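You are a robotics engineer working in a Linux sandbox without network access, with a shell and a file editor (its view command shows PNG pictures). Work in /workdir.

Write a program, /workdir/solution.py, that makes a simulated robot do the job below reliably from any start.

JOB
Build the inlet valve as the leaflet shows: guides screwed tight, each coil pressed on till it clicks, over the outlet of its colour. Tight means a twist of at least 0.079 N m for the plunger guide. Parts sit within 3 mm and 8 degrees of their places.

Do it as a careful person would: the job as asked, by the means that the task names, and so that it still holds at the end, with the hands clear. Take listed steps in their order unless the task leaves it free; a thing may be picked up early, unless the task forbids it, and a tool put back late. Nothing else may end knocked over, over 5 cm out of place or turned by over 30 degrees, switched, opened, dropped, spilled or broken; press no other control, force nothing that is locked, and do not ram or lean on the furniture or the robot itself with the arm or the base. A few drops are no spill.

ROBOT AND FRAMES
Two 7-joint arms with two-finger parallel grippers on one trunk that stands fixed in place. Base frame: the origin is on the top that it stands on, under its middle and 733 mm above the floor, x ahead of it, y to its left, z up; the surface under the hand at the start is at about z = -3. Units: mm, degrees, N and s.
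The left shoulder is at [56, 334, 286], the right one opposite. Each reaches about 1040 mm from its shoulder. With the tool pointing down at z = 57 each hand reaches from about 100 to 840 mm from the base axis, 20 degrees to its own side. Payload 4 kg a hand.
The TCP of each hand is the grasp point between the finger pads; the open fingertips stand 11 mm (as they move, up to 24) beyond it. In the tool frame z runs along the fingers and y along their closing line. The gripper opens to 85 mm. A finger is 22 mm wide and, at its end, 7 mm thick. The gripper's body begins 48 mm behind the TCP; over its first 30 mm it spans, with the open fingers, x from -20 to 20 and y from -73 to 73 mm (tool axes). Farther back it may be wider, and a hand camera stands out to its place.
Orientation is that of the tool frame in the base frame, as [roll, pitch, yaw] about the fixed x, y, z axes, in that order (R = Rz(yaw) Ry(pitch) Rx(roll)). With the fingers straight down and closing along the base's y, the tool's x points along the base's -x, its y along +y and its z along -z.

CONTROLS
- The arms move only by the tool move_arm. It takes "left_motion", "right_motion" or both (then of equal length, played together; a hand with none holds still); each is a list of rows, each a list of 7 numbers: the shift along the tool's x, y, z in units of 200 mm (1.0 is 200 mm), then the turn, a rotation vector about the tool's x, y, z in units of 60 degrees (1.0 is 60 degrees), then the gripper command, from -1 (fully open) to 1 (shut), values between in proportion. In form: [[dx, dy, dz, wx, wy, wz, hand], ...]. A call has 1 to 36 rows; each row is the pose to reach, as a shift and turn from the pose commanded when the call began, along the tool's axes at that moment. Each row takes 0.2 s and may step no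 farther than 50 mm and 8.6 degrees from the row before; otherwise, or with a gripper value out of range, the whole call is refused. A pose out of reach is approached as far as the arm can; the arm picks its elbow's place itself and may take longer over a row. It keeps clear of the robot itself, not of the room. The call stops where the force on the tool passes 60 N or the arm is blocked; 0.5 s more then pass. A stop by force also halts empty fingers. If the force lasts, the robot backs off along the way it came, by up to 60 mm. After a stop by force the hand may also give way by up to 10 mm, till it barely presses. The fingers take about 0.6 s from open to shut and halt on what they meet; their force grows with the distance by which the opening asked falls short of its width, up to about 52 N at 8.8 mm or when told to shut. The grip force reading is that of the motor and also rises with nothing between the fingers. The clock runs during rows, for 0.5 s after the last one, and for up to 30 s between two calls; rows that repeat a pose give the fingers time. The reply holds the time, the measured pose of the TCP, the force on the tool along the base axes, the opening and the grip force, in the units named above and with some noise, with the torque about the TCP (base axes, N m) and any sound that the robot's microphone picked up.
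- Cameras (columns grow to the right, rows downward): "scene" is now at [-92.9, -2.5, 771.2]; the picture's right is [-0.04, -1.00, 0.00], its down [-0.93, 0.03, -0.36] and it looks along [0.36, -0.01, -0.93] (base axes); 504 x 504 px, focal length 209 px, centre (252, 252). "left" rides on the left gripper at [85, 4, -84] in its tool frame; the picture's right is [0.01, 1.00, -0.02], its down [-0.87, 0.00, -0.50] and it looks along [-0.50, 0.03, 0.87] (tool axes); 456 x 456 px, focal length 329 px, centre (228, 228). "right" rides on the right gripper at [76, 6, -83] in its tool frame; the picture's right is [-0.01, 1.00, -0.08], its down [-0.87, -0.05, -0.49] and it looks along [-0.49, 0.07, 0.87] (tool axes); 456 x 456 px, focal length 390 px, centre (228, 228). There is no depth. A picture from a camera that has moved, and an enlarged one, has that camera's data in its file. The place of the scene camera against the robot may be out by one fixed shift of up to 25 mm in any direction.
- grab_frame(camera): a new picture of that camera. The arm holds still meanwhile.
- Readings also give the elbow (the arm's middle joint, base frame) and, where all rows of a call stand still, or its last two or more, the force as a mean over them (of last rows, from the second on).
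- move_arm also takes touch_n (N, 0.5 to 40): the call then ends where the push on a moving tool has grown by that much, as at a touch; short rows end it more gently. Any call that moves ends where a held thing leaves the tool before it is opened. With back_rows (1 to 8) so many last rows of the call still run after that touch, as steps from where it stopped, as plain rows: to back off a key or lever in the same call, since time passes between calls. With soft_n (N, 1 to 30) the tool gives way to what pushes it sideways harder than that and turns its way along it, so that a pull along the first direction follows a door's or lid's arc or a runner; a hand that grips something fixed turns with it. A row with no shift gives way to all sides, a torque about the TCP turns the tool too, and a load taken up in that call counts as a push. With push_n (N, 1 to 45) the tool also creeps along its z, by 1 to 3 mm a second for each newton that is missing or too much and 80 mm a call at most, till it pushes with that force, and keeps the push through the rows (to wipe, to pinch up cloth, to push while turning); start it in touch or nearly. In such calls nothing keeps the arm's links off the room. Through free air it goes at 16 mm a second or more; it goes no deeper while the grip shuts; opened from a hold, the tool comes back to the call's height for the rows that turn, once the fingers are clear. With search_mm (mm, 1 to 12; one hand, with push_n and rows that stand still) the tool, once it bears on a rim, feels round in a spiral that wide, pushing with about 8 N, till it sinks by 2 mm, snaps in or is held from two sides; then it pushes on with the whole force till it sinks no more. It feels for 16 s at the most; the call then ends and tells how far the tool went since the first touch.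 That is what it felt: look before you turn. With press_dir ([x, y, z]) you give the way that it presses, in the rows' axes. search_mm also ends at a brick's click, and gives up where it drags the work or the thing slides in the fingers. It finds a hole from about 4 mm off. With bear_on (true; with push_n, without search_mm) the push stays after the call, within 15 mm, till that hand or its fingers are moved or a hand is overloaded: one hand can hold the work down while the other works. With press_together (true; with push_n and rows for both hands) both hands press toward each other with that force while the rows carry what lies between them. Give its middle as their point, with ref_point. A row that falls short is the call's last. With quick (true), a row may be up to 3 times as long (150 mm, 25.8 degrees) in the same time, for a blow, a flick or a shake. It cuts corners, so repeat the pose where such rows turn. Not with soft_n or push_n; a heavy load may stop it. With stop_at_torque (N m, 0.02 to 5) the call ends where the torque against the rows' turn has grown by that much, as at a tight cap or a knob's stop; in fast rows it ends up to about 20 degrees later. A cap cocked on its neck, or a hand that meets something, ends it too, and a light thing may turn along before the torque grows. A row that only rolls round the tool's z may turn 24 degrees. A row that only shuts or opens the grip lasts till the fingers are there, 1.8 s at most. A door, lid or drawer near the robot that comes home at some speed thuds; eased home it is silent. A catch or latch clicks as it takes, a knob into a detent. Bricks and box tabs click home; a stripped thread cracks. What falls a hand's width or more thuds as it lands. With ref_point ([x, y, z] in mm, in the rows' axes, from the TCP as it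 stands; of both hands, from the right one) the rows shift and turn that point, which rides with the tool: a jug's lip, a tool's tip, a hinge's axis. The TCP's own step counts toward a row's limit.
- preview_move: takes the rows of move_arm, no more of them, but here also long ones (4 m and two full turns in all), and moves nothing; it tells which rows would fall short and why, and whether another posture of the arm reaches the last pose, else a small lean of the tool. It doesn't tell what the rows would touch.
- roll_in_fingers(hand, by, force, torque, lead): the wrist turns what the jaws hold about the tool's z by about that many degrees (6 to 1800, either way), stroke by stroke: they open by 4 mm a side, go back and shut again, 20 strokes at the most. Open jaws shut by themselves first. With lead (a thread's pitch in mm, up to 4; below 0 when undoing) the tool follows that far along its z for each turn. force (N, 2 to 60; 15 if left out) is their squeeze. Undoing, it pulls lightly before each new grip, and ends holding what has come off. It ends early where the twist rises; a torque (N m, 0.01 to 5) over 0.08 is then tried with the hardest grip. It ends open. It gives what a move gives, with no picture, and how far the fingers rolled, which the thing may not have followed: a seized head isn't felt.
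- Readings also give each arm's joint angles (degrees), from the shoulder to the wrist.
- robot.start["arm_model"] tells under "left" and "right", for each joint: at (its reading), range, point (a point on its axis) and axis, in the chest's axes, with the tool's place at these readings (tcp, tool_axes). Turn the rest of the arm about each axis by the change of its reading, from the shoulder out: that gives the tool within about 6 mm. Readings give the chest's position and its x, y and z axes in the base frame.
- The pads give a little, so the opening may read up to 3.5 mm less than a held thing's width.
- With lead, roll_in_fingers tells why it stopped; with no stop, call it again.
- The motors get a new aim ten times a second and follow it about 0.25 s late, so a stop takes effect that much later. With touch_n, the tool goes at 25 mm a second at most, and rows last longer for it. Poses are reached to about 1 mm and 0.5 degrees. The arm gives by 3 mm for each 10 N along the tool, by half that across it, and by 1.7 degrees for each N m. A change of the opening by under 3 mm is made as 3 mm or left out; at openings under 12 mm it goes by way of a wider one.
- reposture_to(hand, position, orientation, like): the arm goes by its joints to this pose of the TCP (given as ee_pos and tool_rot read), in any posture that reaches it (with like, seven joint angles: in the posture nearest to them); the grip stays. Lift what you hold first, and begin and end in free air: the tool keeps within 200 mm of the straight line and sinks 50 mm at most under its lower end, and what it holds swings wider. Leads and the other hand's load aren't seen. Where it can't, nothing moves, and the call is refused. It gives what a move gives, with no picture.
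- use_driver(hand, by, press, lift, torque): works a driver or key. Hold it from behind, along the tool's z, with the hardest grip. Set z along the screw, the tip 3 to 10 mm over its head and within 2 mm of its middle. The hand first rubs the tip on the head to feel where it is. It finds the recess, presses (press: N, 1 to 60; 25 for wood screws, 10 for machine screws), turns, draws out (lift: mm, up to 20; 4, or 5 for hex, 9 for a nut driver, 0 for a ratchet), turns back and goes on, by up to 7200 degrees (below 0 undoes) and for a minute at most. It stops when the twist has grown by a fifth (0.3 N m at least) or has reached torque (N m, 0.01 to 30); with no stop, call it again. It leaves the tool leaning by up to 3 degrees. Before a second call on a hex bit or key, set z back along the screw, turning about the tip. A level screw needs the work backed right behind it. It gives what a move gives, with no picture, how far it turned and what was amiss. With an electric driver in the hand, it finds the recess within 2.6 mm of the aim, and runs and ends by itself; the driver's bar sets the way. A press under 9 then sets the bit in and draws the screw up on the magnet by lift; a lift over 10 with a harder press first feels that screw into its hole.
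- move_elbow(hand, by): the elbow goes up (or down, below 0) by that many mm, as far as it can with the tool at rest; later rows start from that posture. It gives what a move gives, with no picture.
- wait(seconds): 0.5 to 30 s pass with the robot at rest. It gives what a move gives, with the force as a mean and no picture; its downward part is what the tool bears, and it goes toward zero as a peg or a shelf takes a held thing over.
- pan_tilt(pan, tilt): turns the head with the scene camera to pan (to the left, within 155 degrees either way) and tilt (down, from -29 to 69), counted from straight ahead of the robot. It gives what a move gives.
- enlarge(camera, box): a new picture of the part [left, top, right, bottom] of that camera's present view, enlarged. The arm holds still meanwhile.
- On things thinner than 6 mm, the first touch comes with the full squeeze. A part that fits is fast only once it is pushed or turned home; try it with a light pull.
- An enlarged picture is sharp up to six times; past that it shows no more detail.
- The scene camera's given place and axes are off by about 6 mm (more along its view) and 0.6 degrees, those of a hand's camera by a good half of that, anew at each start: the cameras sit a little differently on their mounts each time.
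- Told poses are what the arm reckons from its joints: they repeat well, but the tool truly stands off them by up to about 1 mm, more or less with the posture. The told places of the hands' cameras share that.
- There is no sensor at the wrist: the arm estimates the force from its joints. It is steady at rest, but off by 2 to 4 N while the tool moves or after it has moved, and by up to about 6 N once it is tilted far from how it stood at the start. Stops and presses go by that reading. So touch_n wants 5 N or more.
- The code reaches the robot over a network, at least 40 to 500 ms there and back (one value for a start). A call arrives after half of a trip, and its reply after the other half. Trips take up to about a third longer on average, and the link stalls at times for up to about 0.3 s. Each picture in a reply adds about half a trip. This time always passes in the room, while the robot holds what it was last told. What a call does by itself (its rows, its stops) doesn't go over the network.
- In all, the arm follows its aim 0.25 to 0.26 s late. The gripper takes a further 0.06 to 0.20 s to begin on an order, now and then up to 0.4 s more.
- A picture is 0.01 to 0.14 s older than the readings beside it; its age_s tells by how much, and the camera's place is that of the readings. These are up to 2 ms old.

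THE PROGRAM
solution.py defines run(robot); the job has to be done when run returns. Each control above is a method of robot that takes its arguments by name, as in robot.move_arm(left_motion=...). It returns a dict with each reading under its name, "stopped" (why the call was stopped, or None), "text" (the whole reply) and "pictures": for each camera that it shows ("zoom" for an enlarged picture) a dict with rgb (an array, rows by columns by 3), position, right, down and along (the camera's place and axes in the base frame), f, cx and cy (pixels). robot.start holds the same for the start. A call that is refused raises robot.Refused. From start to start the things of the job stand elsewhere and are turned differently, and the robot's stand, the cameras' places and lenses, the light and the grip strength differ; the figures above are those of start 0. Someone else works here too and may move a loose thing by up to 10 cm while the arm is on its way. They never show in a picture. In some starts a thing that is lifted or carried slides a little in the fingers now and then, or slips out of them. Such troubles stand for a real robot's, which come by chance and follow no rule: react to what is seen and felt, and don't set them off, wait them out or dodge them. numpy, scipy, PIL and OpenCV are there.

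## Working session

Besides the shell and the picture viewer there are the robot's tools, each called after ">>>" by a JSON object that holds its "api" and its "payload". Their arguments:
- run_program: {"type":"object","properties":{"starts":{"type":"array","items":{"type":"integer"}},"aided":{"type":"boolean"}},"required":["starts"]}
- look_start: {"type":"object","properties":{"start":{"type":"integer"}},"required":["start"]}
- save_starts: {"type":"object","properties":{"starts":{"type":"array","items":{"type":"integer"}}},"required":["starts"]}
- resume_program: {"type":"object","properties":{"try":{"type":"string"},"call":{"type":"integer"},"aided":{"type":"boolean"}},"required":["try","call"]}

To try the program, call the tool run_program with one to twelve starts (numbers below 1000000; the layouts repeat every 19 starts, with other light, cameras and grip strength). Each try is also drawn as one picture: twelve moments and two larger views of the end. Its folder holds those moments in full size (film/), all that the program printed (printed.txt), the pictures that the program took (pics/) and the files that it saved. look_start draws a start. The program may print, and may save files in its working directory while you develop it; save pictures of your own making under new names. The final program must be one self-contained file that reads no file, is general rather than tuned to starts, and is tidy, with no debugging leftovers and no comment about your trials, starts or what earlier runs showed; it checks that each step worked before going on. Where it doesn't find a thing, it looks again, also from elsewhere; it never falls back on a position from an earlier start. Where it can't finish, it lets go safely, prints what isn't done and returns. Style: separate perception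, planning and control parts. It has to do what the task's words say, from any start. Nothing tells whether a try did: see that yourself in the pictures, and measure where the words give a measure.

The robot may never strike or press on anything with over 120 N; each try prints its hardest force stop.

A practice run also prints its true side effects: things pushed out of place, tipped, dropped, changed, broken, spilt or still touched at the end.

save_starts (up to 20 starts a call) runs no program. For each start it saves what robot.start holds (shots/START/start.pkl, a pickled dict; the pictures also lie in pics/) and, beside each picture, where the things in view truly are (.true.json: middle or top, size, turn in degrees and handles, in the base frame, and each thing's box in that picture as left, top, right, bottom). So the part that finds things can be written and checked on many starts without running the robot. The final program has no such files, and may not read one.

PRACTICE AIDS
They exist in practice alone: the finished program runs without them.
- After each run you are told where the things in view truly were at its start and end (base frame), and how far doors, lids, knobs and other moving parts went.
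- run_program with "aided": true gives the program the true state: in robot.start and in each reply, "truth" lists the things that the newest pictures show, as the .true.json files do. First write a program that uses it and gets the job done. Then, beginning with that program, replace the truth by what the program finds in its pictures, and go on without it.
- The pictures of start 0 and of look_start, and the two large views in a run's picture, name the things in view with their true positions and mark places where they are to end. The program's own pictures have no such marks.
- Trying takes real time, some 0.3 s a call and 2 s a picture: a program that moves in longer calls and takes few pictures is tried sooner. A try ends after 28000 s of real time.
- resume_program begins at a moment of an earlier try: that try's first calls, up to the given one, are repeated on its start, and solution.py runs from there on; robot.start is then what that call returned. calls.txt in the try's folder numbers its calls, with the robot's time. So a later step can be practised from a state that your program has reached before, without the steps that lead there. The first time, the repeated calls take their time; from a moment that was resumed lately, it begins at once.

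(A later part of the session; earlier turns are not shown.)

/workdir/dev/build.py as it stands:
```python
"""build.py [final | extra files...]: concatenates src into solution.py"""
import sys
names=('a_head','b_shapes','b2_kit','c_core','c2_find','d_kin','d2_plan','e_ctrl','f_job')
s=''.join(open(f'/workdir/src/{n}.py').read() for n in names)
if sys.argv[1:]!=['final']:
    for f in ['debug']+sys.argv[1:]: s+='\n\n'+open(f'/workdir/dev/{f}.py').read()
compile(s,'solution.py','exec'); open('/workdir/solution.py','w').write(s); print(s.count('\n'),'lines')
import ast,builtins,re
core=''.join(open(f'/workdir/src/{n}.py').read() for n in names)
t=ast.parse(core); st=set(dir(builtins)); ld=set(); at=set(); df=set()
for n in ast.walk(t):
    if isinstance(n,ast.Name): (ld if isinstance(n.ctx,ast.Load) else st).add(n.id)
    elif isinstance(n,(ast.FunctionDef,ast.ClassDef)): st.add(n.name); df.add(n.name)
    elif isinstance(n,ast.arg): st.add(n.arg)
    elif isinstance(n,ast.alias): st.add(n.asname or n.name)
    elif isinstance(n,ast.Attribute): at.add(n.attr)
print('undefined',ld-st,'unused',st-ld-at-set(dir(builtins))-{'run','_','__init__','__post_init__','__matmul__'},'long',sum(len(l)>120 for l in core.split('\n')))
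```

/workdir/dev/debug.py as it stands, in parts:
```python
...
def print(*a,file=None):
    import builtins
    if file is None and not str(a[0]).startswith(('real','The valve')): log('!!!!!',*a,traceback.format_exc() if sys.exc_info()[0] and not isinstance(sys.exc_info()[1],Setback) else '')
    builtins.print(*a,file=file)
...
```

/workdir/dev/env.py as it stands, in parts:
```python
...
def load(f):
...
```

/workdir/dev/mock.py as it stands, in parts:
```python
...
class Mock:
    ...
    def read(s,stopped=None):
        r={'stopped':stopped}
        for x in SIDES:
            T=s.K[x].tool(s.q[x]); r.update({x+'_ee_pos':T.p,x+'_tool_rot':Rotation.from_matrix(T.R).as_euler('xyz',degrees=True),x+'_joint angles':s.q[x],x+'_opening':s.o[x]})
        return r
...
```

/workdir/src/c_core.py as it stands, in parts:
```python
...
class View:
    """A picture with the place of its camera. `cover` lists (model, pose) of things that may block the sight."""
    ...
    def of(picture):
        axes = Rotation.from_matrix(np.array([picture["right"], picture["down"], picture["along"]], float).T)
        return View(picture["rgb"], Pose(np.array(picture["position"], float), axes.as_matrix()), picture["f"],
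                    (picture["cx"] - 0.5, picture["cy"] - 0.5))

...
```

View /workdir/dev/m.png

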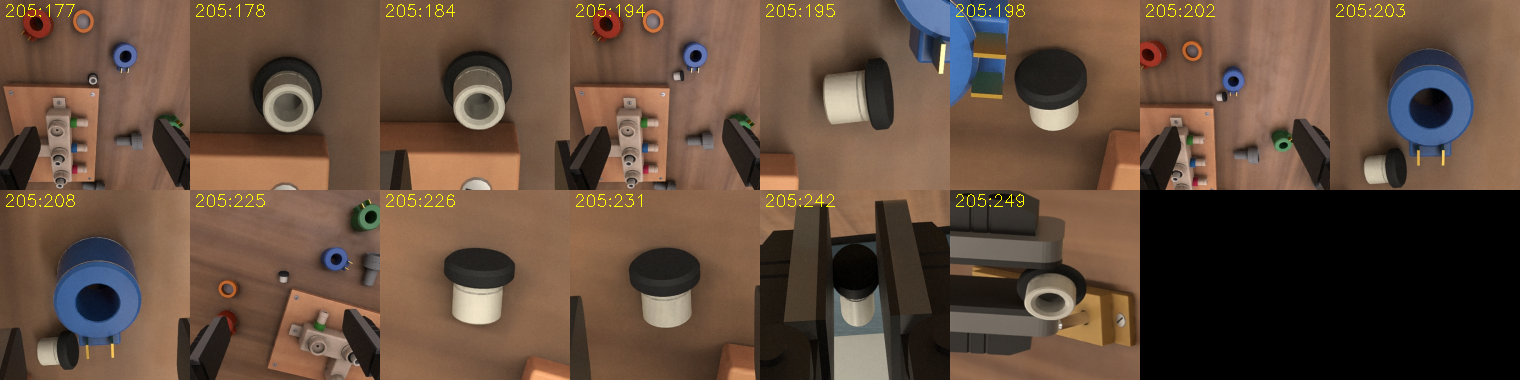

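```bash
cd /workdir; cat > /tmp/t.py <<'EOF'
exec(open('/workdir/dev/env.py').read())
for run,ns in (('043_start205',(178,184)),):
    for n in ns:
        f=f'/workdir/runs/{run}/pics/{n}_zoom'; v=View.of(dict(json.load(open(f+'.json')),rgb=cv2.imread(f+'.png')[...,::-1])); print(n,v.camera.p,v.camera.R[:,2],v.camera.R[:,0])
for t in ('d022_rest','d023_last'):
    d=load('/workdir/runs/044_start205/'+t); v=d['views'][0]; print(t,v.told.p,v.told.R[:,2],v.told.R[:,0],d['items'][0][1].p)
EOF
python3 /tmp/t.py; sed -n '/===== diaphragm over the blue/,/took/p' runs/044_start205/log.txt | cut -c1-170; sed -n '152,172p' runs/043_start205/calls.txt | tr '\n' ';'; ls runs/043_start205/pics | sort -n | grep png | sed -n '48,60p' | tr '\n' ' '; grep -h "took .* diaphragm" runs/03[2-9]*/log.txt runs/04*/log.txt | sed 's/.*grip \[ *\([-0-9.]*\).*/\1/' | awk '{a=$1<0?-$1:$1; c[int(a+0.5)]++} END{for(k in c) printf "%s:%s ",k,c[k]}'; grep -l "grip on the diaphragm failed" runs/03[2-9]*/log.txt runs/04*/log.txt
```

```text
178 [ 324.2 -207.7  218.9] [-0.12  0.41 -0.9 ] [-0.97 -0.22  0.03]
184 [ 323.3 -207.6  146.7] [-0.12  0.41 -0.9 ] [-0.98 -0.21  0.03]
d022_rest [ 324.3 -207.3  215.4] [-0.12  0.41 -0.9 ] [-0.98 -0.22  0.03] [ 301.67 -131.66  -10.48]
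d023_last [ 323.2 -208.   142.9] [-0.12  0.41 -0.9 ] [-0.98 -0.22  0.03] [ 301.64 -131.94  -10.48]
[117 204s/149] ===== diaphragm over the blue outlet
[117 204s/150] go left [ 303. -135.   22.] tilt 0 yaw 105 cost 0.8/4.0 open 25.6 q [62 39  0 85  0 57 13]
[118 207s/152]    route right 2
[126 227s/165] found g/103(213,-32,1)0.68 cr(382,-191,2)1.03 cb(268,-177,2)1.04 s(329,-205,0)1.13 d(301,-131,-3)0.99 d021_find
[127 227s/166] rest diap 0.91 d [ 0.1 -0.5 -0. ] rot [0. 0. 0.] ERR [-0.3  0.3 -0.5] tilt 0/0 d022_rest
[127 227s/167] go left [ 303. -135.   22.] tilt 0 yaw 105 cost 0.8/3.2 open 25.6 q [62 39  0 85  0 57 13]
[132 234s/169] last diap 0.88 d [-0.  -0.3 -0. ] rot [ 0.1  0.  -0. ] ERR [-0.4  0.  -0.5] tilt 0/0 d023_last
[135 240s/172] took left diaphragm o 6.8 gf 37.4 grip [-3.57  0.3   7.89]
152 256.3 s grab_frame;153 259.5 s enlarge;154 260.3 s preview_move;155 261.1 s move_arm;156 262.6 s move_arm;157 263.6 s move_arm;158 263.9 s enlarge;159 266.9 s move_arm;160 268.6 s move_arm;161 270.1 s move_arm;162 271.2 s move_arm;163 272.8 s move_arm;164 273.4 s preview_move;165 274.2 s move_arm;166 275.5 s move_arm;167 275.6 s grab_frame;168 278.7 s enlarge;169 279.7 s preview_move;170 282.6 s move_arm;171 282.9 s enlarge;172 295.9 s preview_move;194_left.png 195_zoom.png 198_zoom.png 202_left.png 203_zoom.png 208_zoom.png 225_left.png 226_zoom.png 231_zoom.png 242_zoom.png 249_zoom.png 265_zoom.png 266_right.png 0:105 1:21 3:17 4:14 5:2 6:4 7:3 runs/036_start7/log.txt
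```

```bash
cd /workdir; grep -B5 -A8 "grip on the diaphragm failed" runs/036_start7/log.txt | grep -v route | cut -c1-170; grep -h "!!!!!" runs/03[2-7]*/log.txt | sed 's/.*!!!!! [^:]*: //' | sort | uniq -c | sort -rn | cut -c1-120
```

```text
[95 175s/137] found g/90(372,-65)0.88 d(358,0)1.14 s/90(255,0)0.40 s/90(267,58)0.36 s/90(251,-15)0.36 d016_find
[96 175s/138] rest diap 0.91 d [-0.2  0.2 -0. ] rot [-0.  0.  0.] ERR [ 0.2 -0.3 -0.4] tilt 0/0 d017_rest
[96 175s/139] go right [358.   1.  23.] tilt 0 yaw -30 cost 0.0/0.0 open 25.6 q [ 48  30   0 101   0  49 102]
[101 182s/141] last diap 0.88 d [-0.   0.2  0. ] rot [-0. -0.  0.] ERR [ 0.1 -0.2 -0.4] tilt 0/0 d018_last
[104 189s/144] let go o 4.0 at [114.88  -6.68   0.  ]
[105 190s/144] !!!!! diaphragm over the red outlet: the grip on the diaphragm failed 
[106 192s/145] ===== diaphragm over the red outlet
[106 192s/146] go right [358.   1.  23.] tilt 0 yaw -30 cost 0.0/0.0 open 25.6 q [ 48  30   0 101   0  49 102]
[110 195s/150] found g/90(372,-65)0.89 d(421,52)1.14 s/90(254,0)0.41 s/90(267,57)0.36 s/90(253,-9)0.36 d019_find
[111 195s/152] rest diap 0.08 d [3.1 2.9 0. ] rot [ 0.  0. -0.] ERR [-60.8 -49.2  -0.4] tilt 0/0 d020_rest
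[111 195s/153] go right [421.  53.  23.] tilt 0 yaw -45 cost 0.0/0.1 open 25.6 q [46 39  0 84  0 57 88]
[114 200s/157] found p/90(390,-59)0.53 d/103(392,-73)0.55 d(421,53)1.14 g/103(373,-64)0.39 d021_find
[115 200s/158] rest diap 0.89 d [ 0.  -0.4 -0. ] rot [-0.   0.1  0. ] ERR [-0.6 -0.3 -0.4] tilt 0/0 d022_rest
[115 200s/158] go right [421.  53.  23.] tilt 0 yaw -45 cost 0.0/0.1 open 25.6 q [46 39  0 84  0 57 89]
     11 there is no spot to put the part down
      4 the coil is no longer where it was seen 
      2 the left hand fell short: stopped in row 3 (left hand): the held thing left the tool; the commanded pose is now 
      2 the coil did not click
      1 there is no free way for the right arm
      1 the grip on the diaphragm failed 
      1 the grip on the coil failed 
      1 the diaphragm is no longer where it was seen 
      1 the diaphragm is no longer where it was seen
      1 the coil slipped out of the fingers 
      1 the coil slipped out of the fingers
      1 sieve in the inlet.
      1 no coil was found 
      1 [8 1150s/12] !!!!! 5 [275.4, 7.9, 110.9] [-5.5, 5.4, 41.3] 15.6 4.5 None None
      1 [7 1148s/10] !!!!! 4 [275.3, 7.9, 110.9] [-4.6, 5.5, 35.0] 15.6 4.4 None None
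      1 [6 1146s/9] !!!!! 3 [275.3, 8.0, 111.0] [-4.0, 3.8, 28.8] 15.2 3.1 None None
      1 [4 1143s/6] !!!!! 2 [275.4, 7.7, 111.0] [-3.4, 2.1, 20.4] 18.4 1.8 None None
      1 [3 1141s/4] !!!!! 1 [275.4, 7.7, 111.0] [-2.5, 1.9, 13.8] 18.1 0.7 None None
      1 [2 1138s/3] !!!!! 0 [275.4, 8.1, 111.1] [-1.4, -0.5, 6.8] 18.1 0.1 None None
      1 [1301 2756s/1846] !!!!! dev limit Traceback (most recent call last):
      1 [10 1152s/15] !!!!! 6 [274.9, 8.0, 109.6] [-5.2, 8.4, 47.0] 16.3 6.3 snap None
```

```bash
cd /workdir; python3 dev/build.py short
```

```text
2447 lines
undefined {'refusal', 'setback'} unused set() long 0
```

>>> {"api": "run_program", "payload": {"starts": [205,207,201,208], "aided": true}}

```text
start 205: the program ran to its end; ended at 477 s after 308 calls; force stops 0; side effects: none; picture: runs/045_start205/film.png
truly, at the start (base frame, mm): valve diaphragm middle [421.0, 4.0, -3.0], turned 87.0 degrees; valve diaphragm middle [449.0, 50.0, -3.0], turned 1.0 degrees; inlet sieve middle [330.0, -206.0, 0.0], turned 159.0 degrees; plunger guide middle [249.0, 110.0, 2.0], turned 1.0 degrees; red valve coil middle [384.0, -189.0, 3.0], turned -33.0 degrees; plunger guide middle [213.0, -30.0, 2.0], turned 22.0 degrees; blue valve coil middle [268.0, -174.0, 3.0], turned 11.0 degrees; plunger guide middle [443.0, 163.0, 2.0], turned 49.0 degrees; green valve coil middle [158.0, -81.0, 3.0], turned 150.0 degrees; inlet valve leaflet middle [631.0, 61.0, 123.0], turned -84.0 degrees
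truly, at the end (base frame, mm): valve diaphragm middle [340.0, -60.0, 43.0], turned 97.0 degrees; steel plunger middle [321.0, 44.0, 55.0], turned -143.0 degrees; valve diaphragm middle [321.0, 43.0, 43.0], turned 30.0 degrees; steel plunger middle [340.0, -60.0, 55.0], turned -144.0 degrees; valve diaphragm middle [330.0, -8.0, 43.0], turned -118.0 degrees; steel plunger middle [330.0, -7.0, 55.0], turned -114.0 degrees; inlet sieve middle [330.0, -206.0, 0.0], turned 159.0 degrees; plunger guide middle [249.0, 110.0, 2.0], turned 1.0 degrees; red valve coil middle [384.0, -189.0, 3.0], turned -33.0 degrees; plunger guide middle [213.0, -30.0, 2.0], turned 22.0 degrees; blue valve coil middle [268.0, -174.0, 3.0], turned 11.0 degrees; plunger guide middle [443.0, 163.0, 2.0], turned 49.0 degrees; green valve coil middle [158.0, -81.0, 3.0], turned 150.0 degrees; inlet valve leaflet middle [631.0, 61.0, 123.0], turned -84.0 degrees
plunger over the red outlet: the plunger slipped out of the fingers
plunger over the red outlet: the right hand fell short: stopped in row 1 (right hand): the held thing left the tool; the commanded pose is now the measured one
dev limit
real 377 s

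start 207: the program ran to its end; ended at 470 s after 297 calls; force stops 0; side effects: none; picture: runs/045_start207/film.png
truly, at the start (base frame, mm): valve diaphragm middle [394.0, 310.0, 7.0], turned -117.0 degrees; inlet sieve middle [389.0, -203.0, 10.0], turned 74.0 degrees; plunger guide middle [367.0, 63.0, 12.0], turned -112.0 degrees; red valve coil middle [160.0, -330.0, 13.0], turned -133.0 degrees; plunger guide middle [341.0, -99.0, 12.0], turned -92.0 degrees; blue valve coil middle [267.0, -144.0, 13.0], turned 174.0 degrees; plunger guide middle [40.0, 131.0, 12.0], turned -73.0 degrees; green valve coil middle [239.0, -84.0, 13.0], turned -114.0 degrees; inlet valve leaflet middle [562.0, 115.0, 132.0], turned -102.0 degrees
truly, at the end (base frame, mm): valve diaphragm middle [264.0, 4.0, 53.0], turned 12.0 degrees; steel plunger middle [266.0, 57.0, 65.0], turned -167.0 degrees; valve diaphragm middle [266.0, 57.0, 53.0], turned 168.0 degrees; steel plunger middle [267.0, 109.0, 65.0], turned -108.0 degrees; valve diaphragm middle [267.0, 109.0, 53.0], turned 86.0 degrees; steel plunger middle [264.0, 4.0, 65.0], turned -93.0 degrees; inlet sieve middle [389.0, -203.0, 10.0], turned 74.0 degrees; plunger guide middle [367.0, 63.0, 12.0], turned -112.0 degrees; red valve coil middle [160.0, -330.0, 13.0], turned -133.0 degrees; plunger guide middle [341.0, -99.0, 12.0], turned -92.0 degrees; blue valve coil middle [267.0, -144.0, 13.0], turned 174.0 degrees; plunger guide middle [40.0, 131.0, 12.0], turned -73.0 degrees; green valve coil middle [239.0, -84.0, 13.0], turned -114.0 degrees; inlet valve leaflet middle [562.0, 115.0, 132.0], turned -102.0 degrees
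dev limit
real 390 s

start 201: the program ran to its end; ended at 397 s after 258 calls; force stops 0; side effects: none; picture: runs/045_start201/film.png
truly, at the start (base frame, mm): valve diaphragm middle [417.0, 159.0, 6.0], turned -171.0 degrees; inlet sieve middle [132.0, -224.0, 9.0], turned -110.0 degrees; plunger guide middle [412.0, 19.0, 11.0], turned -150.0 degrees; red valve coil middle [72.0, -66.0, 12.0], turned -140.0 degrees; plunger guide middle [190.0, 334.0, 11.0], turned 62.0 degrees; blue valve coil middle [310.0, 129.0, 12.0], turned 127.0 degrees; plunger guide middle [339.0, 314.0, 11.0], turned 91.0 degrees; green valve coil middle [250.0, -249.0, 12.0], turned 49.0 degrees; inlet valve leaflet middle [586.0, -51.0, 132.0], turned -85.0 degrees
truly, at the end (base frame, mm): valve diaphragm middle [263.0, 36.0, 52.0], turned -42.0 degrees; steel plunger middle [263.0, 36.0, 64.0], turned -51.0 degrees; valve diaphragm middle [264.0, -16.0, 52.0], turned -172.0 degrees; steel plunger middle [267.0, -68.0, 64.0], turned -146.0 degrees; valve diaphragm middle [266.0, -68.0, 52.0], turned 36.0 degrees; steel plunger middle [264.0, -16.0, 64.0], turned -102.0 degrees; inlet sieve middle [132.0, -224.0, 9.0], turned -110.0 degrees; red valve coil middle [72.0, -66.0, 12.0], turned -140.0 degrees; plunger guide middle [190.0, 334.0, 11.0], turned 62.0 degrees; blue valve coil middle [310.0, 129.0, 12.0], turned 127.0 degrees; plunger guide middle [339.0, 314.0, 11.0], turned 91.0 degrees; green valve coil middle [250.0, -249.0, 12.0], turned 49.0 degrees; inlet valve leaflet middle [586.0, -51.0, 132.0], turned -85.0 degrees
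dev limit
real 337 s

start 208: the program ran to its end; ended at 443 s after 281 calls; force stops 0; side effects: none; picture: runs/045_start208/film.png
truly, at the start (base frame, mm): valve diaphragm middle [503.0, 238.0, -1.0], turned -30.0 degrees; valve diaphragm middle [424.0, -119.0, -1.0], turned 19.0 degrees; steel plunger middle [324.0, 184.0, 9.0], turned -82.0 degrees; inlet sieve middle [237.0, 95.0, 2.0], turned 94.0 degrees; plunger guide middle [201.0, 306.0, 4.0], turned 152.0 degrees; red valve coil middle [257.0, -132.0, 5.0], turned -174.0 degrees; plunger guide middle [321.0, 366.0, 4.0], turned -3.0 degrees; blue valve coil middle [222.0, -238.0, 5.0], turned -175.0 degrees; plunger guide middle [394.0, -185.0, 4.0], turned -47.0 degrees; green valve coil middle [156.0, -314.0, 5.0], turned 0.0 degrees; inlet valve leaflet middle [628.0, 18.0, 125.0], turned -99.0 degrees
truly, at the end (base frame, mm): valve diaphragm middle [300.0, -39.0, 45.0], turned -113.0 degrees; steel plunger middle [300.0, -40.0, 57.0], turned -159.0 degrees; valve diaphragm middle [310.0, 65.0, 45.0], turned -60.0 degrees; steel plunger middle [310.0, 65.0, 57.0], turned -101.0 degrees; valve diaphragm middle [305.0, 12.0, 45.0], turned 50.0 degrees; steel plunger middle [304.0, 12.0, 57.0], turned -57.0 degrees; inlet sieve middle [237.0, 95.0, 2.0], turned 94.0 degrees; plunger guide middle [201.0, 306.0, 4.0], turned 152.0 degrees; red valve coil middle [257.0, -132.0, 5.0], turned -174.0 degrees; plunger guide middle [321.0, 366.0, 4.0], turned -3.0 degrees; blue valve coil middle [222.0, -238.0, 5.0], turned -175.0 degrees; plunger guide middle [394.0, -185.0, 4.0], turned -47.0 degrees; green valve coil middle [156.0, -314.0, 5.0], turned 0.0 degrees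; inlet valve leaflet middle [628.0, 18.0, 125.0], turned -99.0 degrees
dev limit
real 355 s
```

```bash
cd /workdir; cat > dev/f.sh <<'EOF'
sed 's/^\[\([0-9]*\) [^]]*\]/\1/; s/  */ /g; s/-\?0\. /0 /g; s/\[ /[/g; s/ \]/]/g; s/ q \[.*//; s/ [gcs][rgb]\?\(\/[0-9]*\)\?([-0-9,]*)[0-9.]*//g; s/; the commanded pose is now the measured one//' | cut -c1-${1:-160} | grep -v "route"
EOF
sed -n '/===== plunger over the red/,/===== plunger over the blue/p' runs/045_start205/log.txt | bash dev/f.sh | grep -v "sock\|place"; echo; for s in 207 201 208; do sed -n '/===== plunger over the red/,$p' runs/045_start$s/log.txt | grep "rest plun\|last plun" | sed 's/.*\] \(rest\|last\) plun \([0-9.]*\).*ERR \[\([^]]*\)\].*/\1 \2 [\3]/; s/  */ /g' | tr '\n' ';'; echo; done
```

```text
174 ===== plunger over the red outlet
174 go right [270 282. 33.] tilt 1 yaw -90 cost 0.0/1.1 open 20.2
185 found p(288,223,6)0.81 p(296,178,6)0.90 p(270,282,6)0.72 d031_find
186 rest plun 0.67 d [0 -0.3 0] rot [0.1 0 0] ERR [0.7 0.1 -0.4] tilt 0/1 d032_rest
186 go right [271. 282. 33.] tilt 1 yaw -90 cost 0.0/0.0 open 20.2
191 last plun 0.75 d [-0.5 -0.6 0] rot [0.3 0 0] ERR [0.2 -0.6 -0.4] tilt 0/1 d033_last
194 took right plunger o 5.9 gf 57.8 grip [0.68 -0.24 14.95]
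196 move_arm r [270.2, 284.9, 143.8] F [-0.1, -0.1, 0.0] o 0.0 {'heard': 'thud'} []
196 !!!!! plunger over the red outlet: the plunger slipped out of the fingers 
197 move_arm r [270.1, 284.6, 156.0] F [0.5, -0.2, 1.5] o 0.0 stopped in row 1 (right hand): the held thing left the tool []
197 !!!!! plunger over the red outlet: the right hand fell short: stopped in row 1 (right hand): the held thing left the tool 
215 found p(296,179,6)0.72 p(288,222,6)0.71 p(272,261,6)0.73 p(271,288,6)0.74 p/90(60,-500,-7)0.43 d034_find
215 ===== plunger over the red outlet
215 go right [271. 288. 33.] tilt 1 yaw -60 cost 0.0/1.1 open 20.2
223 found p(287,223,6)0.74 p(296,179,6)0.81 p(270,287,6)0.73 d035_find
224 rest plun 0.66 d [0.3 0.1 0] rot [0.4 -0.4 0] ERR [0.1 -0.1 -0.4] tilt 0/0 d036_rest
224 go right [271. 288. 33.] tilt 0 yaw -60 cost 0.0/0.0 open 20.2
229 last plun 0.70 d [-0.2 0.1 0] rot [0.2 -0.1 0] ERR [-0.1 0 -0.4] tilt 0/0 d037_last
232 took right plunger o 5.9 gf 58.0 grip [0.03 -0.95 14.45]
234 go right [322. 42. 81.] tilt 0 yaw -125 cost 0.0/0.3 open 14.2
238 held plun 0.71 d [-0.2 1. 0] rot [0 0 -0.] ERR [0.6 0.8 1.] tilt 0/0 d038_held
243 move_arm r [321.5, 44.0, 80.7] F [0.3, 0.0, 3.7] o 5.9 touch []
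243 let go o 5.9 at [0.81 52.67 51.48]
246 seat plun 0.76 d [0.5 0.6 0] rot [0 -0.1 0] ERR [0.5 -0.7 -0.4] tilt 0/0 d040_seat
246 examined plunger over the red outlet 52.00001634418951
246 ===== plunger over the blue outlet

rest 0.75 [-0.8 -0.5 -0.4];last 0.76 [-0.8 -0.7 -0.4];rest 0.74 [-1.2 -0.1 -0.4];last 0.76 [-0.6 -0.7 -0.4];rest 0.24 [ 4.6 47.4 -0.4];rest 0.27 [ 2. 94.6 -0.4];rest 0.78 [-1. -0.5 -0.4];last 0.75 [-1. -0.2 -0.4];
rest 0.76 [ 0.3 -3.3 -4.1];last 0.69 [ 0.3 -3.7 -4.1];rest 0.69 [ 0.5 -1.1 -0.1];last 0.71 [ 0.7 -1.2 -0.1];rest 0.72 [ 0.2 -1.3 -0.1];last 0.70 [-0.2 -1.3 -0.1];
rest 0.76 [ 0.9 0.1 -0.6];last 0.77 [ 1. 0.4 -0.6];rest 0.64 [ 0. 0.2 -0.6];last 0.70 [-0.3 0.3 -0.6];rest 0.22 [ -1.3 -58.1 -0.6];rest 0.78 [ 0.6 0.3 -0.6];last 0.78 [ 0.3 0.4 -0.6];
```

```bash
cd /workdir && python3 dev/build.py final && cp solution.py old/final_046.py && cp -r src old/src_046 && wc -l solution.py && diff old/final_043.py solution.py; grep -n -i -E "truth|debug|open\(|imwrite|\.save|start [0-9]|trial" solution.py | head
```

```text
2335 lines
undefined {'setback', 'refusal'} unused set() long 0
2335 solution.py
789a790
>                 in_hole = kind is PLUNGER and rise == RACK_TOP and tilt == 0
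791c792
<                     pose = kind.resting(*aim[:2], level, yaw, tilt, spin)
---
>                     pose = kind.resting(*aim[:2], level - in_hole * (RACK_TOP - RACK_FLOOR), yaw, tilt, spin)
805c806,808
<         """Plungers that stand in the rack or on it, found by their edges alone."""
---
>         """What may be plungers that stand in the rack or on its ends, found by their edges alone."""
>         if sum(step.kind is PLUNGER for step in self.scene.fitted) == len(SEATS):
>             return []
816c819
<         for pose, _ in best_of(guesses, 6):
---
>         for pose, _ in best_of(guesses, len(guesses)):
820,821c823
<         left = len(SEATS) - sum(step.kind is PLUNGER for step in self.scene.fitted)
<         return sorted(found, key=lambda part: -part.score)[:2 * left]
---
>         return found
```

>>> {"api": "run_program", "payload": {"starts": [210,211,212,213,214,215,216,217,218,219], "aided": false}}

```text
start 210: the program ran to its end; ended at 1906 s after 908 calls; force stops 0; side effects: none; picture: runs/046_start210/film.png
truly, at the start (base frame, mm): valve diaphragm middle [362.0, 128.0, 5.0], turned 53.0 degrees; valve diaphragm middle [330.0, 287.0, 5.0], turned -123.0 degrees; plunger guide middle [367.0, 19.0, 10.0], turned -83.0 degrees; red valve coil middle [340.0, -176.0, 11.0], turned -174.0 degrees; plunger guide middle [118.0, 253.0, 10.0], turned 45.0 degrees; blue valve coil middle [248.0, -184.0, 11.0], turned -168.0 degrees; plunger guide middle [491.0, 245.0, 10.0], turned 25.0 degrees; green valve coil middle [307.0, -239.0, 11.0], turned -47.0 degrees; inlet valve leaflet middle [581.0, -86.0, 131.0], turned -88.0 degrees
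truly, at the end (base frame, mm): inlet sieve middle [329.0, -44.0, 55.0], turned 63.0 degrees; plunger guide middle [275.0, -98.0, 64.0], turned -119.0 degrees; red valve coil middle [274.0, 6.0, 72.0], turned -88.0 degrees; plunger guide middle [273.0, -46.0, 64.0], turned -145.0 degrees; blue valve coil middle [276.0, -46.0, 72.0], turned -87.0 degrees; plunger guide middle [271.0, 6.0, 64.0], turned 140.0 degrees; green valve coil middle [278.0, -98.0, 72.0], turned -88.0 degrees
diaphragm over the red outlet: the diaphragm is no longer where it was seen
sieve in the inlet: the sieve slipped out of the fingers
The valve is built.

start 211: the program ran to its end; ended at 1128 s after 588 calls; force stops 0; side effects: none; picture: runs/046_start211/film.png
truly, at the start (base frame, mm): valve diaphragm middle [386.0, 343.0, 1.0], turned 90.0 degrees; valve diaphragm middle [366.0, 74.0, 1.0], turned 6.0 degrees; inlet sieve middle [369.0, -233.0, 4.0], turned -164.0 degrees; plunger guide middle [474.0, 174.0, 5.0], turned 146.0 degrees; red valve coil middle [71.0, -74.0, 7.0], turned 46.0 degrees; plunger guide middle [591.0, 180.0, 5.0], turned 153.0 degrees; blue valve coil middle [177.0, -234.0, 7.0], turned -17.0 degrees; plunger guide middle [413.0, -127.0, 5.0], turned -60.0 degrees; green valve coil middle [268.0, -328.0, 7.0], turned -158.0 degrees; inlet valve leaflet middle [620.0, -139.0, 126.0], turned -98.0 degrees
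truly, at the end (base frame, mm): inlet sieve middle [364.0, -41.0, 51.0], turned -173.0 degrees; plunger guide middle [309.0, -32.0, 60.0], turned -112.0 degrees; red valve coil middle [320.0, 19.0, 68.0], turned -98.0 degrees; plunger guide middle [301.0, -83.0, 60.0], turned -157.0 degrees; blue valve coil middle [312.0, -32.0, 68.0], turned -99.0 degrees; plunger guide middle [317.0, 19.0, 60.0], turned -139.0 degrees; green valve coil middle [304.0, -84.0, 68.0], turned -99.0 degrees
coil over the green outlet: the coil is no longer where it was seen
The valve is built.

start 212: the program ran to its end; ended at 1150 s after 639 calls; force stops 0; side effects: none; picture: runs/046_start212/film.png
truly, at the start (base frame, mm): steel plunger middle [393.0, 130.0, 13.0], turned -136.0 degrees; valve diaphragm middle [521.0, 167.0, 3.0], turned -8.0 degrees; steel plunger middle [361.0, 99.0, 13.0], turned -136.0 degrees; steel plunger middle [328.0, 68.0, 13.0], turned -136.0 degrees; inlet sieve middle [436.0, 196.0, 6.0], turned 125.0 degrees; plunger guide middle [325.0, -65.0, 8.0], turned 66.0 degrees; plunger guide middle [406.0, -37.0, 8.0], turned -110.0 degrees; blue valve coil middle [63.0, -224.0, 9.0], turned 90.0 degrees; plunger guide middle [134.0, 13.0, 8.0], turned -156.0 degrees; green valve coil middle [196.0, -237.0, 9.0], turned 52.0 degrees; inlet valve leaflet middle [355.0, -355.0, 128.0], turned -134.0 degrees
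truly, at the end (base frame, mm): inlet sieve middle [231.0, -105.0, 53.0], turned 34.0 degrees; plunger guide middle [154.0, -101.0, 62.0], turned 121.0 degrees; red valve coil middle [231.0, -31.0, 70.0], turned -136.0 degrees; plunger guide middle [229.0, -28.0, 62.0], turned -107.0 degrees; blue valve coil middle [194.0, -67.0, 70.0], turned -136.0 degrees; plunger guide middle [192.0, -65.0, 62.0], turned -179.0 degrees; green valve coil middle [157.0, -103.0, 70.0], turned -135.0 degrees
diaphragm over the blue outlet: the diaphragm is no longer where it was seen
The valve is built.

start 213: the program ran to its end; ended at 1077 s after 585 calls; force stops 0; side effects: none; picture: runs/046_start213/film.png
truly, at the start (base frame, mm): valve diaphragm middle [214.0, -134.0, 5.0], turned 92.0 degrees; inlet sieve middle [210.0, 184.0, 8.0], turned 140.0 degrees; plunger guide middle [364.0, 245.0, 10.0], turned -93.0 degrees; red valve coil middle [453.0, -69.0, 11.0], turned 4.0 degrees; plunger guide middle [316.0, 335.0, 10.0], turned 42.0 degrees; blue valve coil middle [347.0, -224.0, 11.0], turned 76.0 degrees; plunger guide middle [317.0, -118.0, 10.0], turned -114.0 degrees; green valve coil middle [206.0, -317.0, 11.0], turned -138.0 degrees; inlet valve leaflet middle [570.0, 101.0, 131.0], turned -81.0 degrees
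truly, at the end (base frame, mm): inlet sieve middle [324.0, 68.0, 55.0], turned 118.0 degrees; plunger guide middle [268.0, 61.0, 64.0], turned -172.0 degrees; red valve coil middle [264.0, 113.0, 72.0], turned -83.0 degrees; plunger guide middle [261.0, 113.0, 64.0], turned 160.0 degrees; blue valve coil middle [271.0, 61.0, 72.0], turned -82.0 degrees; plunger guide middle [275.0, 9.0, 64.0], turned 176.0 degrees; green valve coil middle [278.0, 10.0, 72.0], turned -82.0 degrees
The valve is built.

start 214: the program did not end by itself; ended at 152 s after 91 calls; force stops 0; side effects: none; picture: runs/046_start214/film.png
truly, at the start (base frame, mm): valve diaphragm middle [539.0, 216.0, -2.0], turned -175.0 degrees; inlet sieve middle [334.0, -267.0, 1.0], turned -176.0 degrees; plunger guide middle [139.0, 98.0, 3.0], turned -126.0 degrees; red valve coil middle [517.0, -56.0, 4.0], turned -21.0 degrees; plunger guide middle [527.0, 49.0, 3.0], turned 131.0 degrees; blue valve coil middle [434.0, -279.0, 4.0], turned 105.0 degrees; plunger guide middle [470.0, 208.0, 3.0], turned -97.0 degrees; green valve coil middle [519.0, -140.0, 4.0], turned -42.0 degrees; inlet valve leaflet middle [703.0, 58.0, 124.0], turned -89.0 degrees
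truly, at the end (base frame, mm): valve diaphragm middle [309.0, 206.0, -2.0], turned 145.0 degrees; valve diaphragm middle [539.0, 216.0, -2.0], turned -175.0 degrees; inlet sieve middle [334.0, -267.0, 1.0], turned -176.0 degrees; plunger guide middle [139.0, 98.0, 3.0], turned -126.0 degrees; red valve coil middle [517.0, -56.0, 4.0], turned -21.0 degrees; plunger guide middle [527.0, 49.0, 3.0], turned 131.0 degrees; blue valve coil middle [434.0, -279.0, 4.0], turned 105.0 degrees; plunger guide middle [470.0, 208.0, 3.0], turned -97.0 degrees; green valve coil middle [519.0, -140.0, 4.0], turned -42.0 degrees; inlet valve leaflet middle [703.0, 58.0, 124.0], turned -89.0 degrees

start 215: the program ran to its end; ended at 1307 s after 610 calls; force stops 0; side effects: none; picture: runs/046_start215/film.png
truly, at the start (base frame, mm): valve diaphragm middle [265.0, 67.0, 5.0], turned 153.0 degrees; inlet sieve middle [233.0, -101.0, 8.0], turned 41.0 degrees; plunger guide middle [85.0, 56.0, 9.0], turned -158.0 degrees; red valve coil middle [156.0, -230.0, 11.0], turned -64.0 degrees; plunger guide middle [164.0, 278.0, 9.0], turned -120.0 degrees; blue valve coil middle [192.0, 172.0, 11.0], turned -127.0 degrees; plunger guide middle [78.0, 179.0, 9.0], turned -158.0 degrees; green valve coil middle [307.0, -162.0, 11.0], turned 24.0 degrees; inlet valve leaflet middle [468.0, 40.0, 130.0], turned -81.0 degrees
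truly, at the end (base frame, mm): inlet sieve middle [240.0, 27.0, 55.0], turned 70.0 degrees; plunger guide middle [197.0, -36.0, 64.0], turned 74.0 degrees; red valve coil middle [176.0, 66.0, 72.0], turned -77.0 degrees; plunger guide middle [185.0, 14.0, 64.0], turned 59.0 degrees; blue valve coil middle [188.0, 15.0, 72.0], turned -77.0 degrees; plunger guide middle [173.0, 65.0, 64.0], turned -165.0 degrees; green valve coil middle [200.0, -36.0, 72.0], turned -77.0 degrees
The valve is built.

start 216: the program ran to its end; ended at 1220 s after 579 calls; force stops 0; side effects: none; picture: runs/046_start216/film.png
truly, at the start (base frame, mm): valve diaphragm middle [357.0, 167.0, -2.0], turned -75.0 degrees; valve diaphragm middle [358.0, 1.0, -2.0], turned 68.0 degrees; inlet sieve middle [219.0, -232.0, 1.0], turned 150.0 degrees; plunger guide middle [400.0, 250.0, 3.0], turned 41.0 degrees; red valve coil middle [327.0, -263.0, 4.0], turned -84.0 degrees; plunger guide middle [219.0, 235.0, 3.0], turned 59.0 degrees; blue valve coil middle [191.0, 285.0, 4.0], turned -138.0 degrees; plunger guide middle [374.0, -66.0, 3.0], turned -173.0 degrees; green valve coil middle [281.0, -123.0, 4.0], turned -144.0 degrees; inlet valve leaflet middle [558.0, 48.0, 123.0], turned -101.0 degrees
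truly, at the end (base frame, mm): inlet sieve middle [302.0, 19.0, 48.0], turned -146.0 degrees; plunger guide middle [247.0, 30.0, 57.0], turned -115.0 degrees; red valve coil middle [260.0, 80.0, 65.0], turned -101.0 degrees; plunger guide middle [257.0, 81.0, 57.0], turned 169.0 degrees; blue valve coil middle [250.0, 29.0, 65.0], turned -102.0 degrees; plunger guide middle [237.0, -21.0, 57.0], turned 139.0 degrees; green valve coil middle [240.0, -21.0, 65.0], turned -101.0 degrees
The valve is built.

start 217: the program ran to its end; ended at 1097 s after 569 calls; force stops 0; side effects: none; picture: runs/046_start217/film.png
truly, at the start (base frame, mm): valve diaphragm middle [320.0, -85.0, -2.0], turned -81.0 degrees; steel plunger middle [400.0, 353.0, 8.0], turned -102.0 degrees; valve diaphragm middle [492.0, 244.0, -2.0], turned -31.0 degrees; inlet sieve middle [226.0, -280.0, 1.0], turned 75.0 degrees; plunger guide middle [570.0, 244.0, 3.0], turned -63.0 degrees; red valve coil middle [473.0, -163.0, 4.0], turned -173.0 degrees; plunger guide middle [364.0, 226.0, 3.0], turned 103.0 degrees; blue valve coil middle [635.0, 219.0, 4.0], turned 169.0 degrees; plunger guide middle [394.0, 431.0, 3.0], turned -172.0 degrees; green valve coil middle [420.0, -53.0, 4.0], turned 147.0 degrees; inlet valve leaflet middle [648.0, -50.0, 123.0], turned -98.0 degrees
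truly, at the end (base frame, mm): inlet sieve middle [398.0, 67.0, 48.0], turned 63.0 degrees; plunger guide middle [353.0, 130.0, 57.0], turned -173.0 degrees; red valve coil middle [356.0, 129.0, 65.0], turned -101.0 degrees; plunger guide middle [342.0, 79.0, 57.0], turned -116.0 degrees; blue valve coil middle [345.0, 78.0, 65.0], turned -102.0 degrees; plunger guide middle [332.0, 28.0, 57.0], turned -173.0 degrees; green valve coil middle [335.0, 27.0, 65.0], turned -102.0 degrees
diaphragm over the green outlet: the diaphragm is no longer where it was seen
The valve is built.

start 218: the program ran to its end; ended at 1197 s after 629 calls; force stops 0; side effects: none; picture: runs/046_start218/film.png
truly, at the start (base frame, mm): valve diaphragm middle [447.0, 355.0, 6.0], turned 159.0 degrees; steel plunger middle [237.0, 243.0, 16.0], turned -79.0 degrees; valve diaphragm middle [500.0, 214.0, 6.0], turned 141.0 degrees; steel plunger middle [254.0, 184.0, 16.0], turned -73.0 degrees; inlet sieve middle [208.0, -117.0, 9.0], turned -161.0 degrees; plunger guide middle [188.0, 56.0, 11.0], turned 108.0 degrees; red valve coil middle [231.0, -282.0, 12.0], turned -136.0 degrees; plunger guide middle [81.0, 69.0, 11.0], turned 121.0 degrees; blue valve coil middle [316.0, -115.0, 12.0], turned 112.0 degrees; plunger guide middle [137.0, -102.0, 11.0], turned 152.0 degrees; green valve coil middle [376.0, 104.0, 12.0], turned 40.0 degrees; inlet valve leaflet middle [583.0, -7.0, 132.0], turned -79.0 degrees
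truly, at the end (base frame, mm): inlet sieve middle [337.0, 23.0, 56.0], turned -136.0 degrees; plunger guide middle [282.0, 13.0, 66.0], turned 135.0 degrees; red valve coil middle [275.0, 64.0, 74.0], turned -79.0 degrees; plunger guide middle [292.0, -38.0, 66.0], turned 148.0 degrees; blue valve coil middle [285.0, 13.0, 74.0], turned -79.0 degrees; plunger guide middle [272.0, 64.0, 66.0], turned -120.0 degrees; green valve coil middle [295.0, -38.0, 74.0], turned -79.0 degrees
diaphragm over the red outlet: the grip on the diaphragm failed
The valve is built.

start 219: the program ran to its end; ended at 1093 s after 602 calls; force stops 0; side effects: none; picture: runs/046_start219/film.png
truly, at the start (base frame, mm): valve diaphragm middle [246.0, -33.0, 3.0], turned -126.0 degrees; steel plunger middle [399.0, 245.0, 13.0], turned -105.0 degrees; valve diaphragm middle [470.0, 101.0, 3.0], turned -141.0 degrees; steel plunger middle [392.0, 180.0, 13.0], turned -102.0 degrees; valve diaphragm middle [483.0, -28.0, 3.0], turned -100.0 degrees; inlet sieve middle [417.0, -160.0, 6.0], turned 167.0 degrees; plunger guide middle [569.0, 203.0, 8.0], turned -17.0 degrees; red valve coil middle [475.0, -202.0, 9.0], turned 119.0 degrees; plunger guide middle [204.0, 246.0, 8.0], turned -118.0 degrees; blue valve coil middle [467.0, -90.0, 9.0], turned -125.0 degrees; plunger guide middle [398.0, -204.0, 8.0], turned -34.0 degrees; green valve coil middle [292.0, -288.0, 9.0], turned 42.0 degrees; inlet valve leaflet middle [672.0, -135.0, 129.0], turned -100.0 degrees
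truly, at the end (base frame, mm): inlet sieve middle [400.0, -61.0, 53.0], turned -145.0 degrees; plunger guide middle [355.0, 1.0, 62.0], turned -112.0 degrees; red valve coil middle [358.0, 1.0, 70.0], turned -101.0 degrees; plunger guide middle [345.0, -50.0, 62.0], turned -157.0 degrees; blue valve coil middle [348.0, -50.0, 70.0], turned -101.0 degrees; plunger guide middle [334.0, -101.0, 62.0], turned -159.0 degrees; green valve coil middle [337.0, -101.0, 70.0], turned -101.0 degrees
coil over the red outlet: the coil is no longer where it was seen
The valve is built.
```

```bash
cd /workdir && ls -la runs/046_start214 runs/046_start214/pics | head -80; cat runs/046_start214/printed.txt; tail -30 runs/046_start214/calls.txt | cut -c1-260
```

```text
runs/046_start214:
total 1120
drwxr-xr-x   4 agent agent    4096 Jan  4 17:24 .
drwxr-xr-x 129 agent agent    4096 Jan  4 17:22 ..
-rw-r--r--   1 agent agent    1899 Jan  1  1970 calls.txt
drwxr-xr-x   2 agent agent    4096 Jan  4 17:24 film
-rw-r--r--   1 agent agent 1005769 Jan  1  1970 film.png
drwxr-xr-x   2 agent agent    4096 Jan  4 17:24 pics
-rw-r--r--   1 agent agent       0 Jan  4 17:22 printed.txt
-rw-r--r--   1 agent agent  114714 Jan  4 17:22 solution.py

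runs/046_start214/pics:
total 9336
drwxr-xr-x 2 agent agent   4096 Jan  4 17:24 .
drwxr-xr-x 4 agent agent   4096 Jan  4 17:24 ..
-rw-r--r-- 1 agent agent    197 Jan  1  1970 000_left.json
-rw-r--r-- 1 agent agent 256451 Jan  1  1970 000_left.png
-rw-r--r-- 1 agent agent    196 Jan  1  1970 000_right.json
-rw-r--r-- 1 agent agent 246839 Jan  1  1970 000_right.png
-rw-r--r-- 1 agent agent    193 Jan  1  1970 000_scene.json
-rw-r--r-- 1 agent agent 373701 Jan  1  1970 000_scene.png
-rw-r--r-- 1 agent agent    195 Jan  1  1970 001_left.json
-rw-r--r-- 1 agent agent 256751 Jan  1  1970 001_left.png
-rw-r--r-- 1 agent agent    196 Jan  1  1970 002_right.json
-rw-r--r-- 1 agent agent 246401 Jan  1  1970 002_right.png
-rw-r--r-- 1 agent agent    193 Jan  1  1970 016_scene.json
-rw-r--r-- 1 agent agent 365142 Jan  1  1970 016_scene.png
-rw-r--r-- 1 agent agent    195 Jan  1  1970 017_zoom.json
-rw-r--r-- 1 agent agent 336182 Jan  1  1970 017_zoom.png
-rw-r--r-- 1 agent agent    193 Jan  1  1970 018_zoom.json
-rw-r--r-- 1 agent agent 386557 Jan  1  1970 018_zoom.png
-rw-r--r-- 1 agent agent    193 Jan  1  1970 019_zoom.json
-rw-r--r-- 1 agent agent 348340 Jan  1  1970 019_zoom.png
-rw-r--r-- 1 agent agent    195 Jan  1  1970 020_zoom.json
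-rw-r--r-- 1 agent agent 336315 Jan  1  1970 020_zoom.png
-rw-r--r-- 1 agent agent    193 Jan  1  1970 021_zoom.json
-rw-r--r-- 1 agent agent 333612 Jan  1  1970 021_zoom.png
-rw-r--r-- 1 agent agent    192 Jan  1  1970 022_zoom.json
-rw-r--r-- 1 agent agent 333399 Jan  1  1970 022_zoom.png
-rw-r--r-- 1 agent agent    191 Jan  1  1970 023_zoom.json
-rw-r--r-- 1 agent agent 328736 Jan  1  1970 023_zoom.png
-rw-r--r-- 1 agent agent    193 Jan  1  1970 024_zoom.json
-rw-r--r-- 1 agent agent 337426 Jan  1  1970 024_zoom.png
-rw-r--r-- 1 agent agent    196 Jan  1  1970 025_zoom.json
-rw-r--r-- 1 agent agent 323646 Jan  1  1970 025_zoom.png
-rw-r--r-- 1 agent agent    195 Jan  1  1970 026_zoom.json
-rw-r--r-- 1 agent agent 319564 Jan  1  1970 026_zoom.png
-rw-r--r-- 1 agent agent    193 Jan  1  1970 027_zoom.json
-rw-r--r-- 1 agent agent 326629 Jan  1  1970 027_zoom.png
-rw-r--r-- 1 agent agent    196 Jan  1  1970 028_zoom.json
-rw-r--r-- 1 agent agent 323339 Jan  1  1970 028_zoom.png
-rw-r--r-- 1 agent agent    196 Jan  1  1970 034_left.json
-rw-r--r-- 1 agent agent 272238 Jan  1  1970 034_left.png
-rw-r--r-- 1 agent agent    197 Jan  1  1970 038_left.json
-rw-r--r-- 1 agent agent 269838 Jan  1  1970 038_left.png
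-rw-r--r-- 1 agent agent    197 Jan  1  1970 042_left.json
-rw-r--r-- 1 agent agent 275870 Jan  1  1970 042_left.png
-rw-r--r-- 1 agent agent    199 Jan  1  1970 047_left.json
-rw-r--r-- 1 agent agent 270227 Jan  1  1970 047_left.png
-rw-r--r-- 1 agent agent    199 Jan  1  1970 056_left.json
-rw-r--r-- 1 agent agent 273601 Jan  1  1970 056_left.png
-rw-r--r-- 1 agent agent    195 Jan  1  1970 060_left.json
-rw-r--r-- 1 agent agent 268791 Jan  1  1970 060_left.png
-rw-r--r-- 1 agent agent    194 Jan  1  1970 065_left.json
-rw-r--r-- 1 agent agent 261117 Jan  1  1970 065_left.png
-rw-r--r-- 1 agent agent    193 Jan  1  1970 077_right.json
-rw-r--r-- 1 agent agent 238525 Jan  1  1970 077_right.png
-rw-r--r-- 1 agent agent    195 Jan  1  1970 081_right.json
-rw-r--r-- 1 agent agent 236134 Jan  1  1970 081_right.png
-rw-r--r-- 1 agent agent    198 Jan  1  1970 084_right.json
-rw-r--r-- 1 agent agent 239389 Jan  1  1970 084_right.png
-rw-r--r-- 1 agent agent    198 Jan  1  1970 089_right.json
-rw-r--r-- 1 agent agent 241850 Jan  1  1970 089_right.png
-rw-r--r-- 1 agent agent    197 Jan  1  1970 098_right.json
-rw-r--r-- 1 agent agent 242022 Jan  1  1970 098_right.png
-rw-r--r-- 1 agent agent    198 Jan  1  1970 102_right.json
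-rw-r--r-- 1 agent agent 253275 Jan  1  1970 102_right.png
-rw-r--r-- 1 agent agent    194 Jan  1  1970 107_right.json
-rw-r--r-- 1 agent agent 225149 Jan  1  1970 107_right.png
62 110.2 s reposture_to
63 110.3 s preview_move
64 111.1 s move_arm
65 111.2 s grab_frame
66 111.7 s preview_move
67 112.9 s move_arm
68 113.0 s grab_frame
69 113.4 s preview_move
70 117.2 s move_arm
71 117.3 s grab_frame
72 124.8 s reposture_to
73 124.9 s preview_move
74 125.7 s move_arm
75 125.7 s grab_frame
76 127.5 s move_arm
77 128.7 s move_arm
78 133.4 s move_arm
79 134.2 s move_arm
80 135.7 s move_arm
81 135.9 s preview_move
82 136.7 s move_arm
83 136.8 s grab_frame
84 137.3 s preview_move
85 140.9 s move_arm
86 141.0 s grab_frame
87 149.3 s reposture_to
88 149.4 s preview_move
89 150.2 s move_arm
90 150.3 s grab_frame
91 151.7 s move_arm
```

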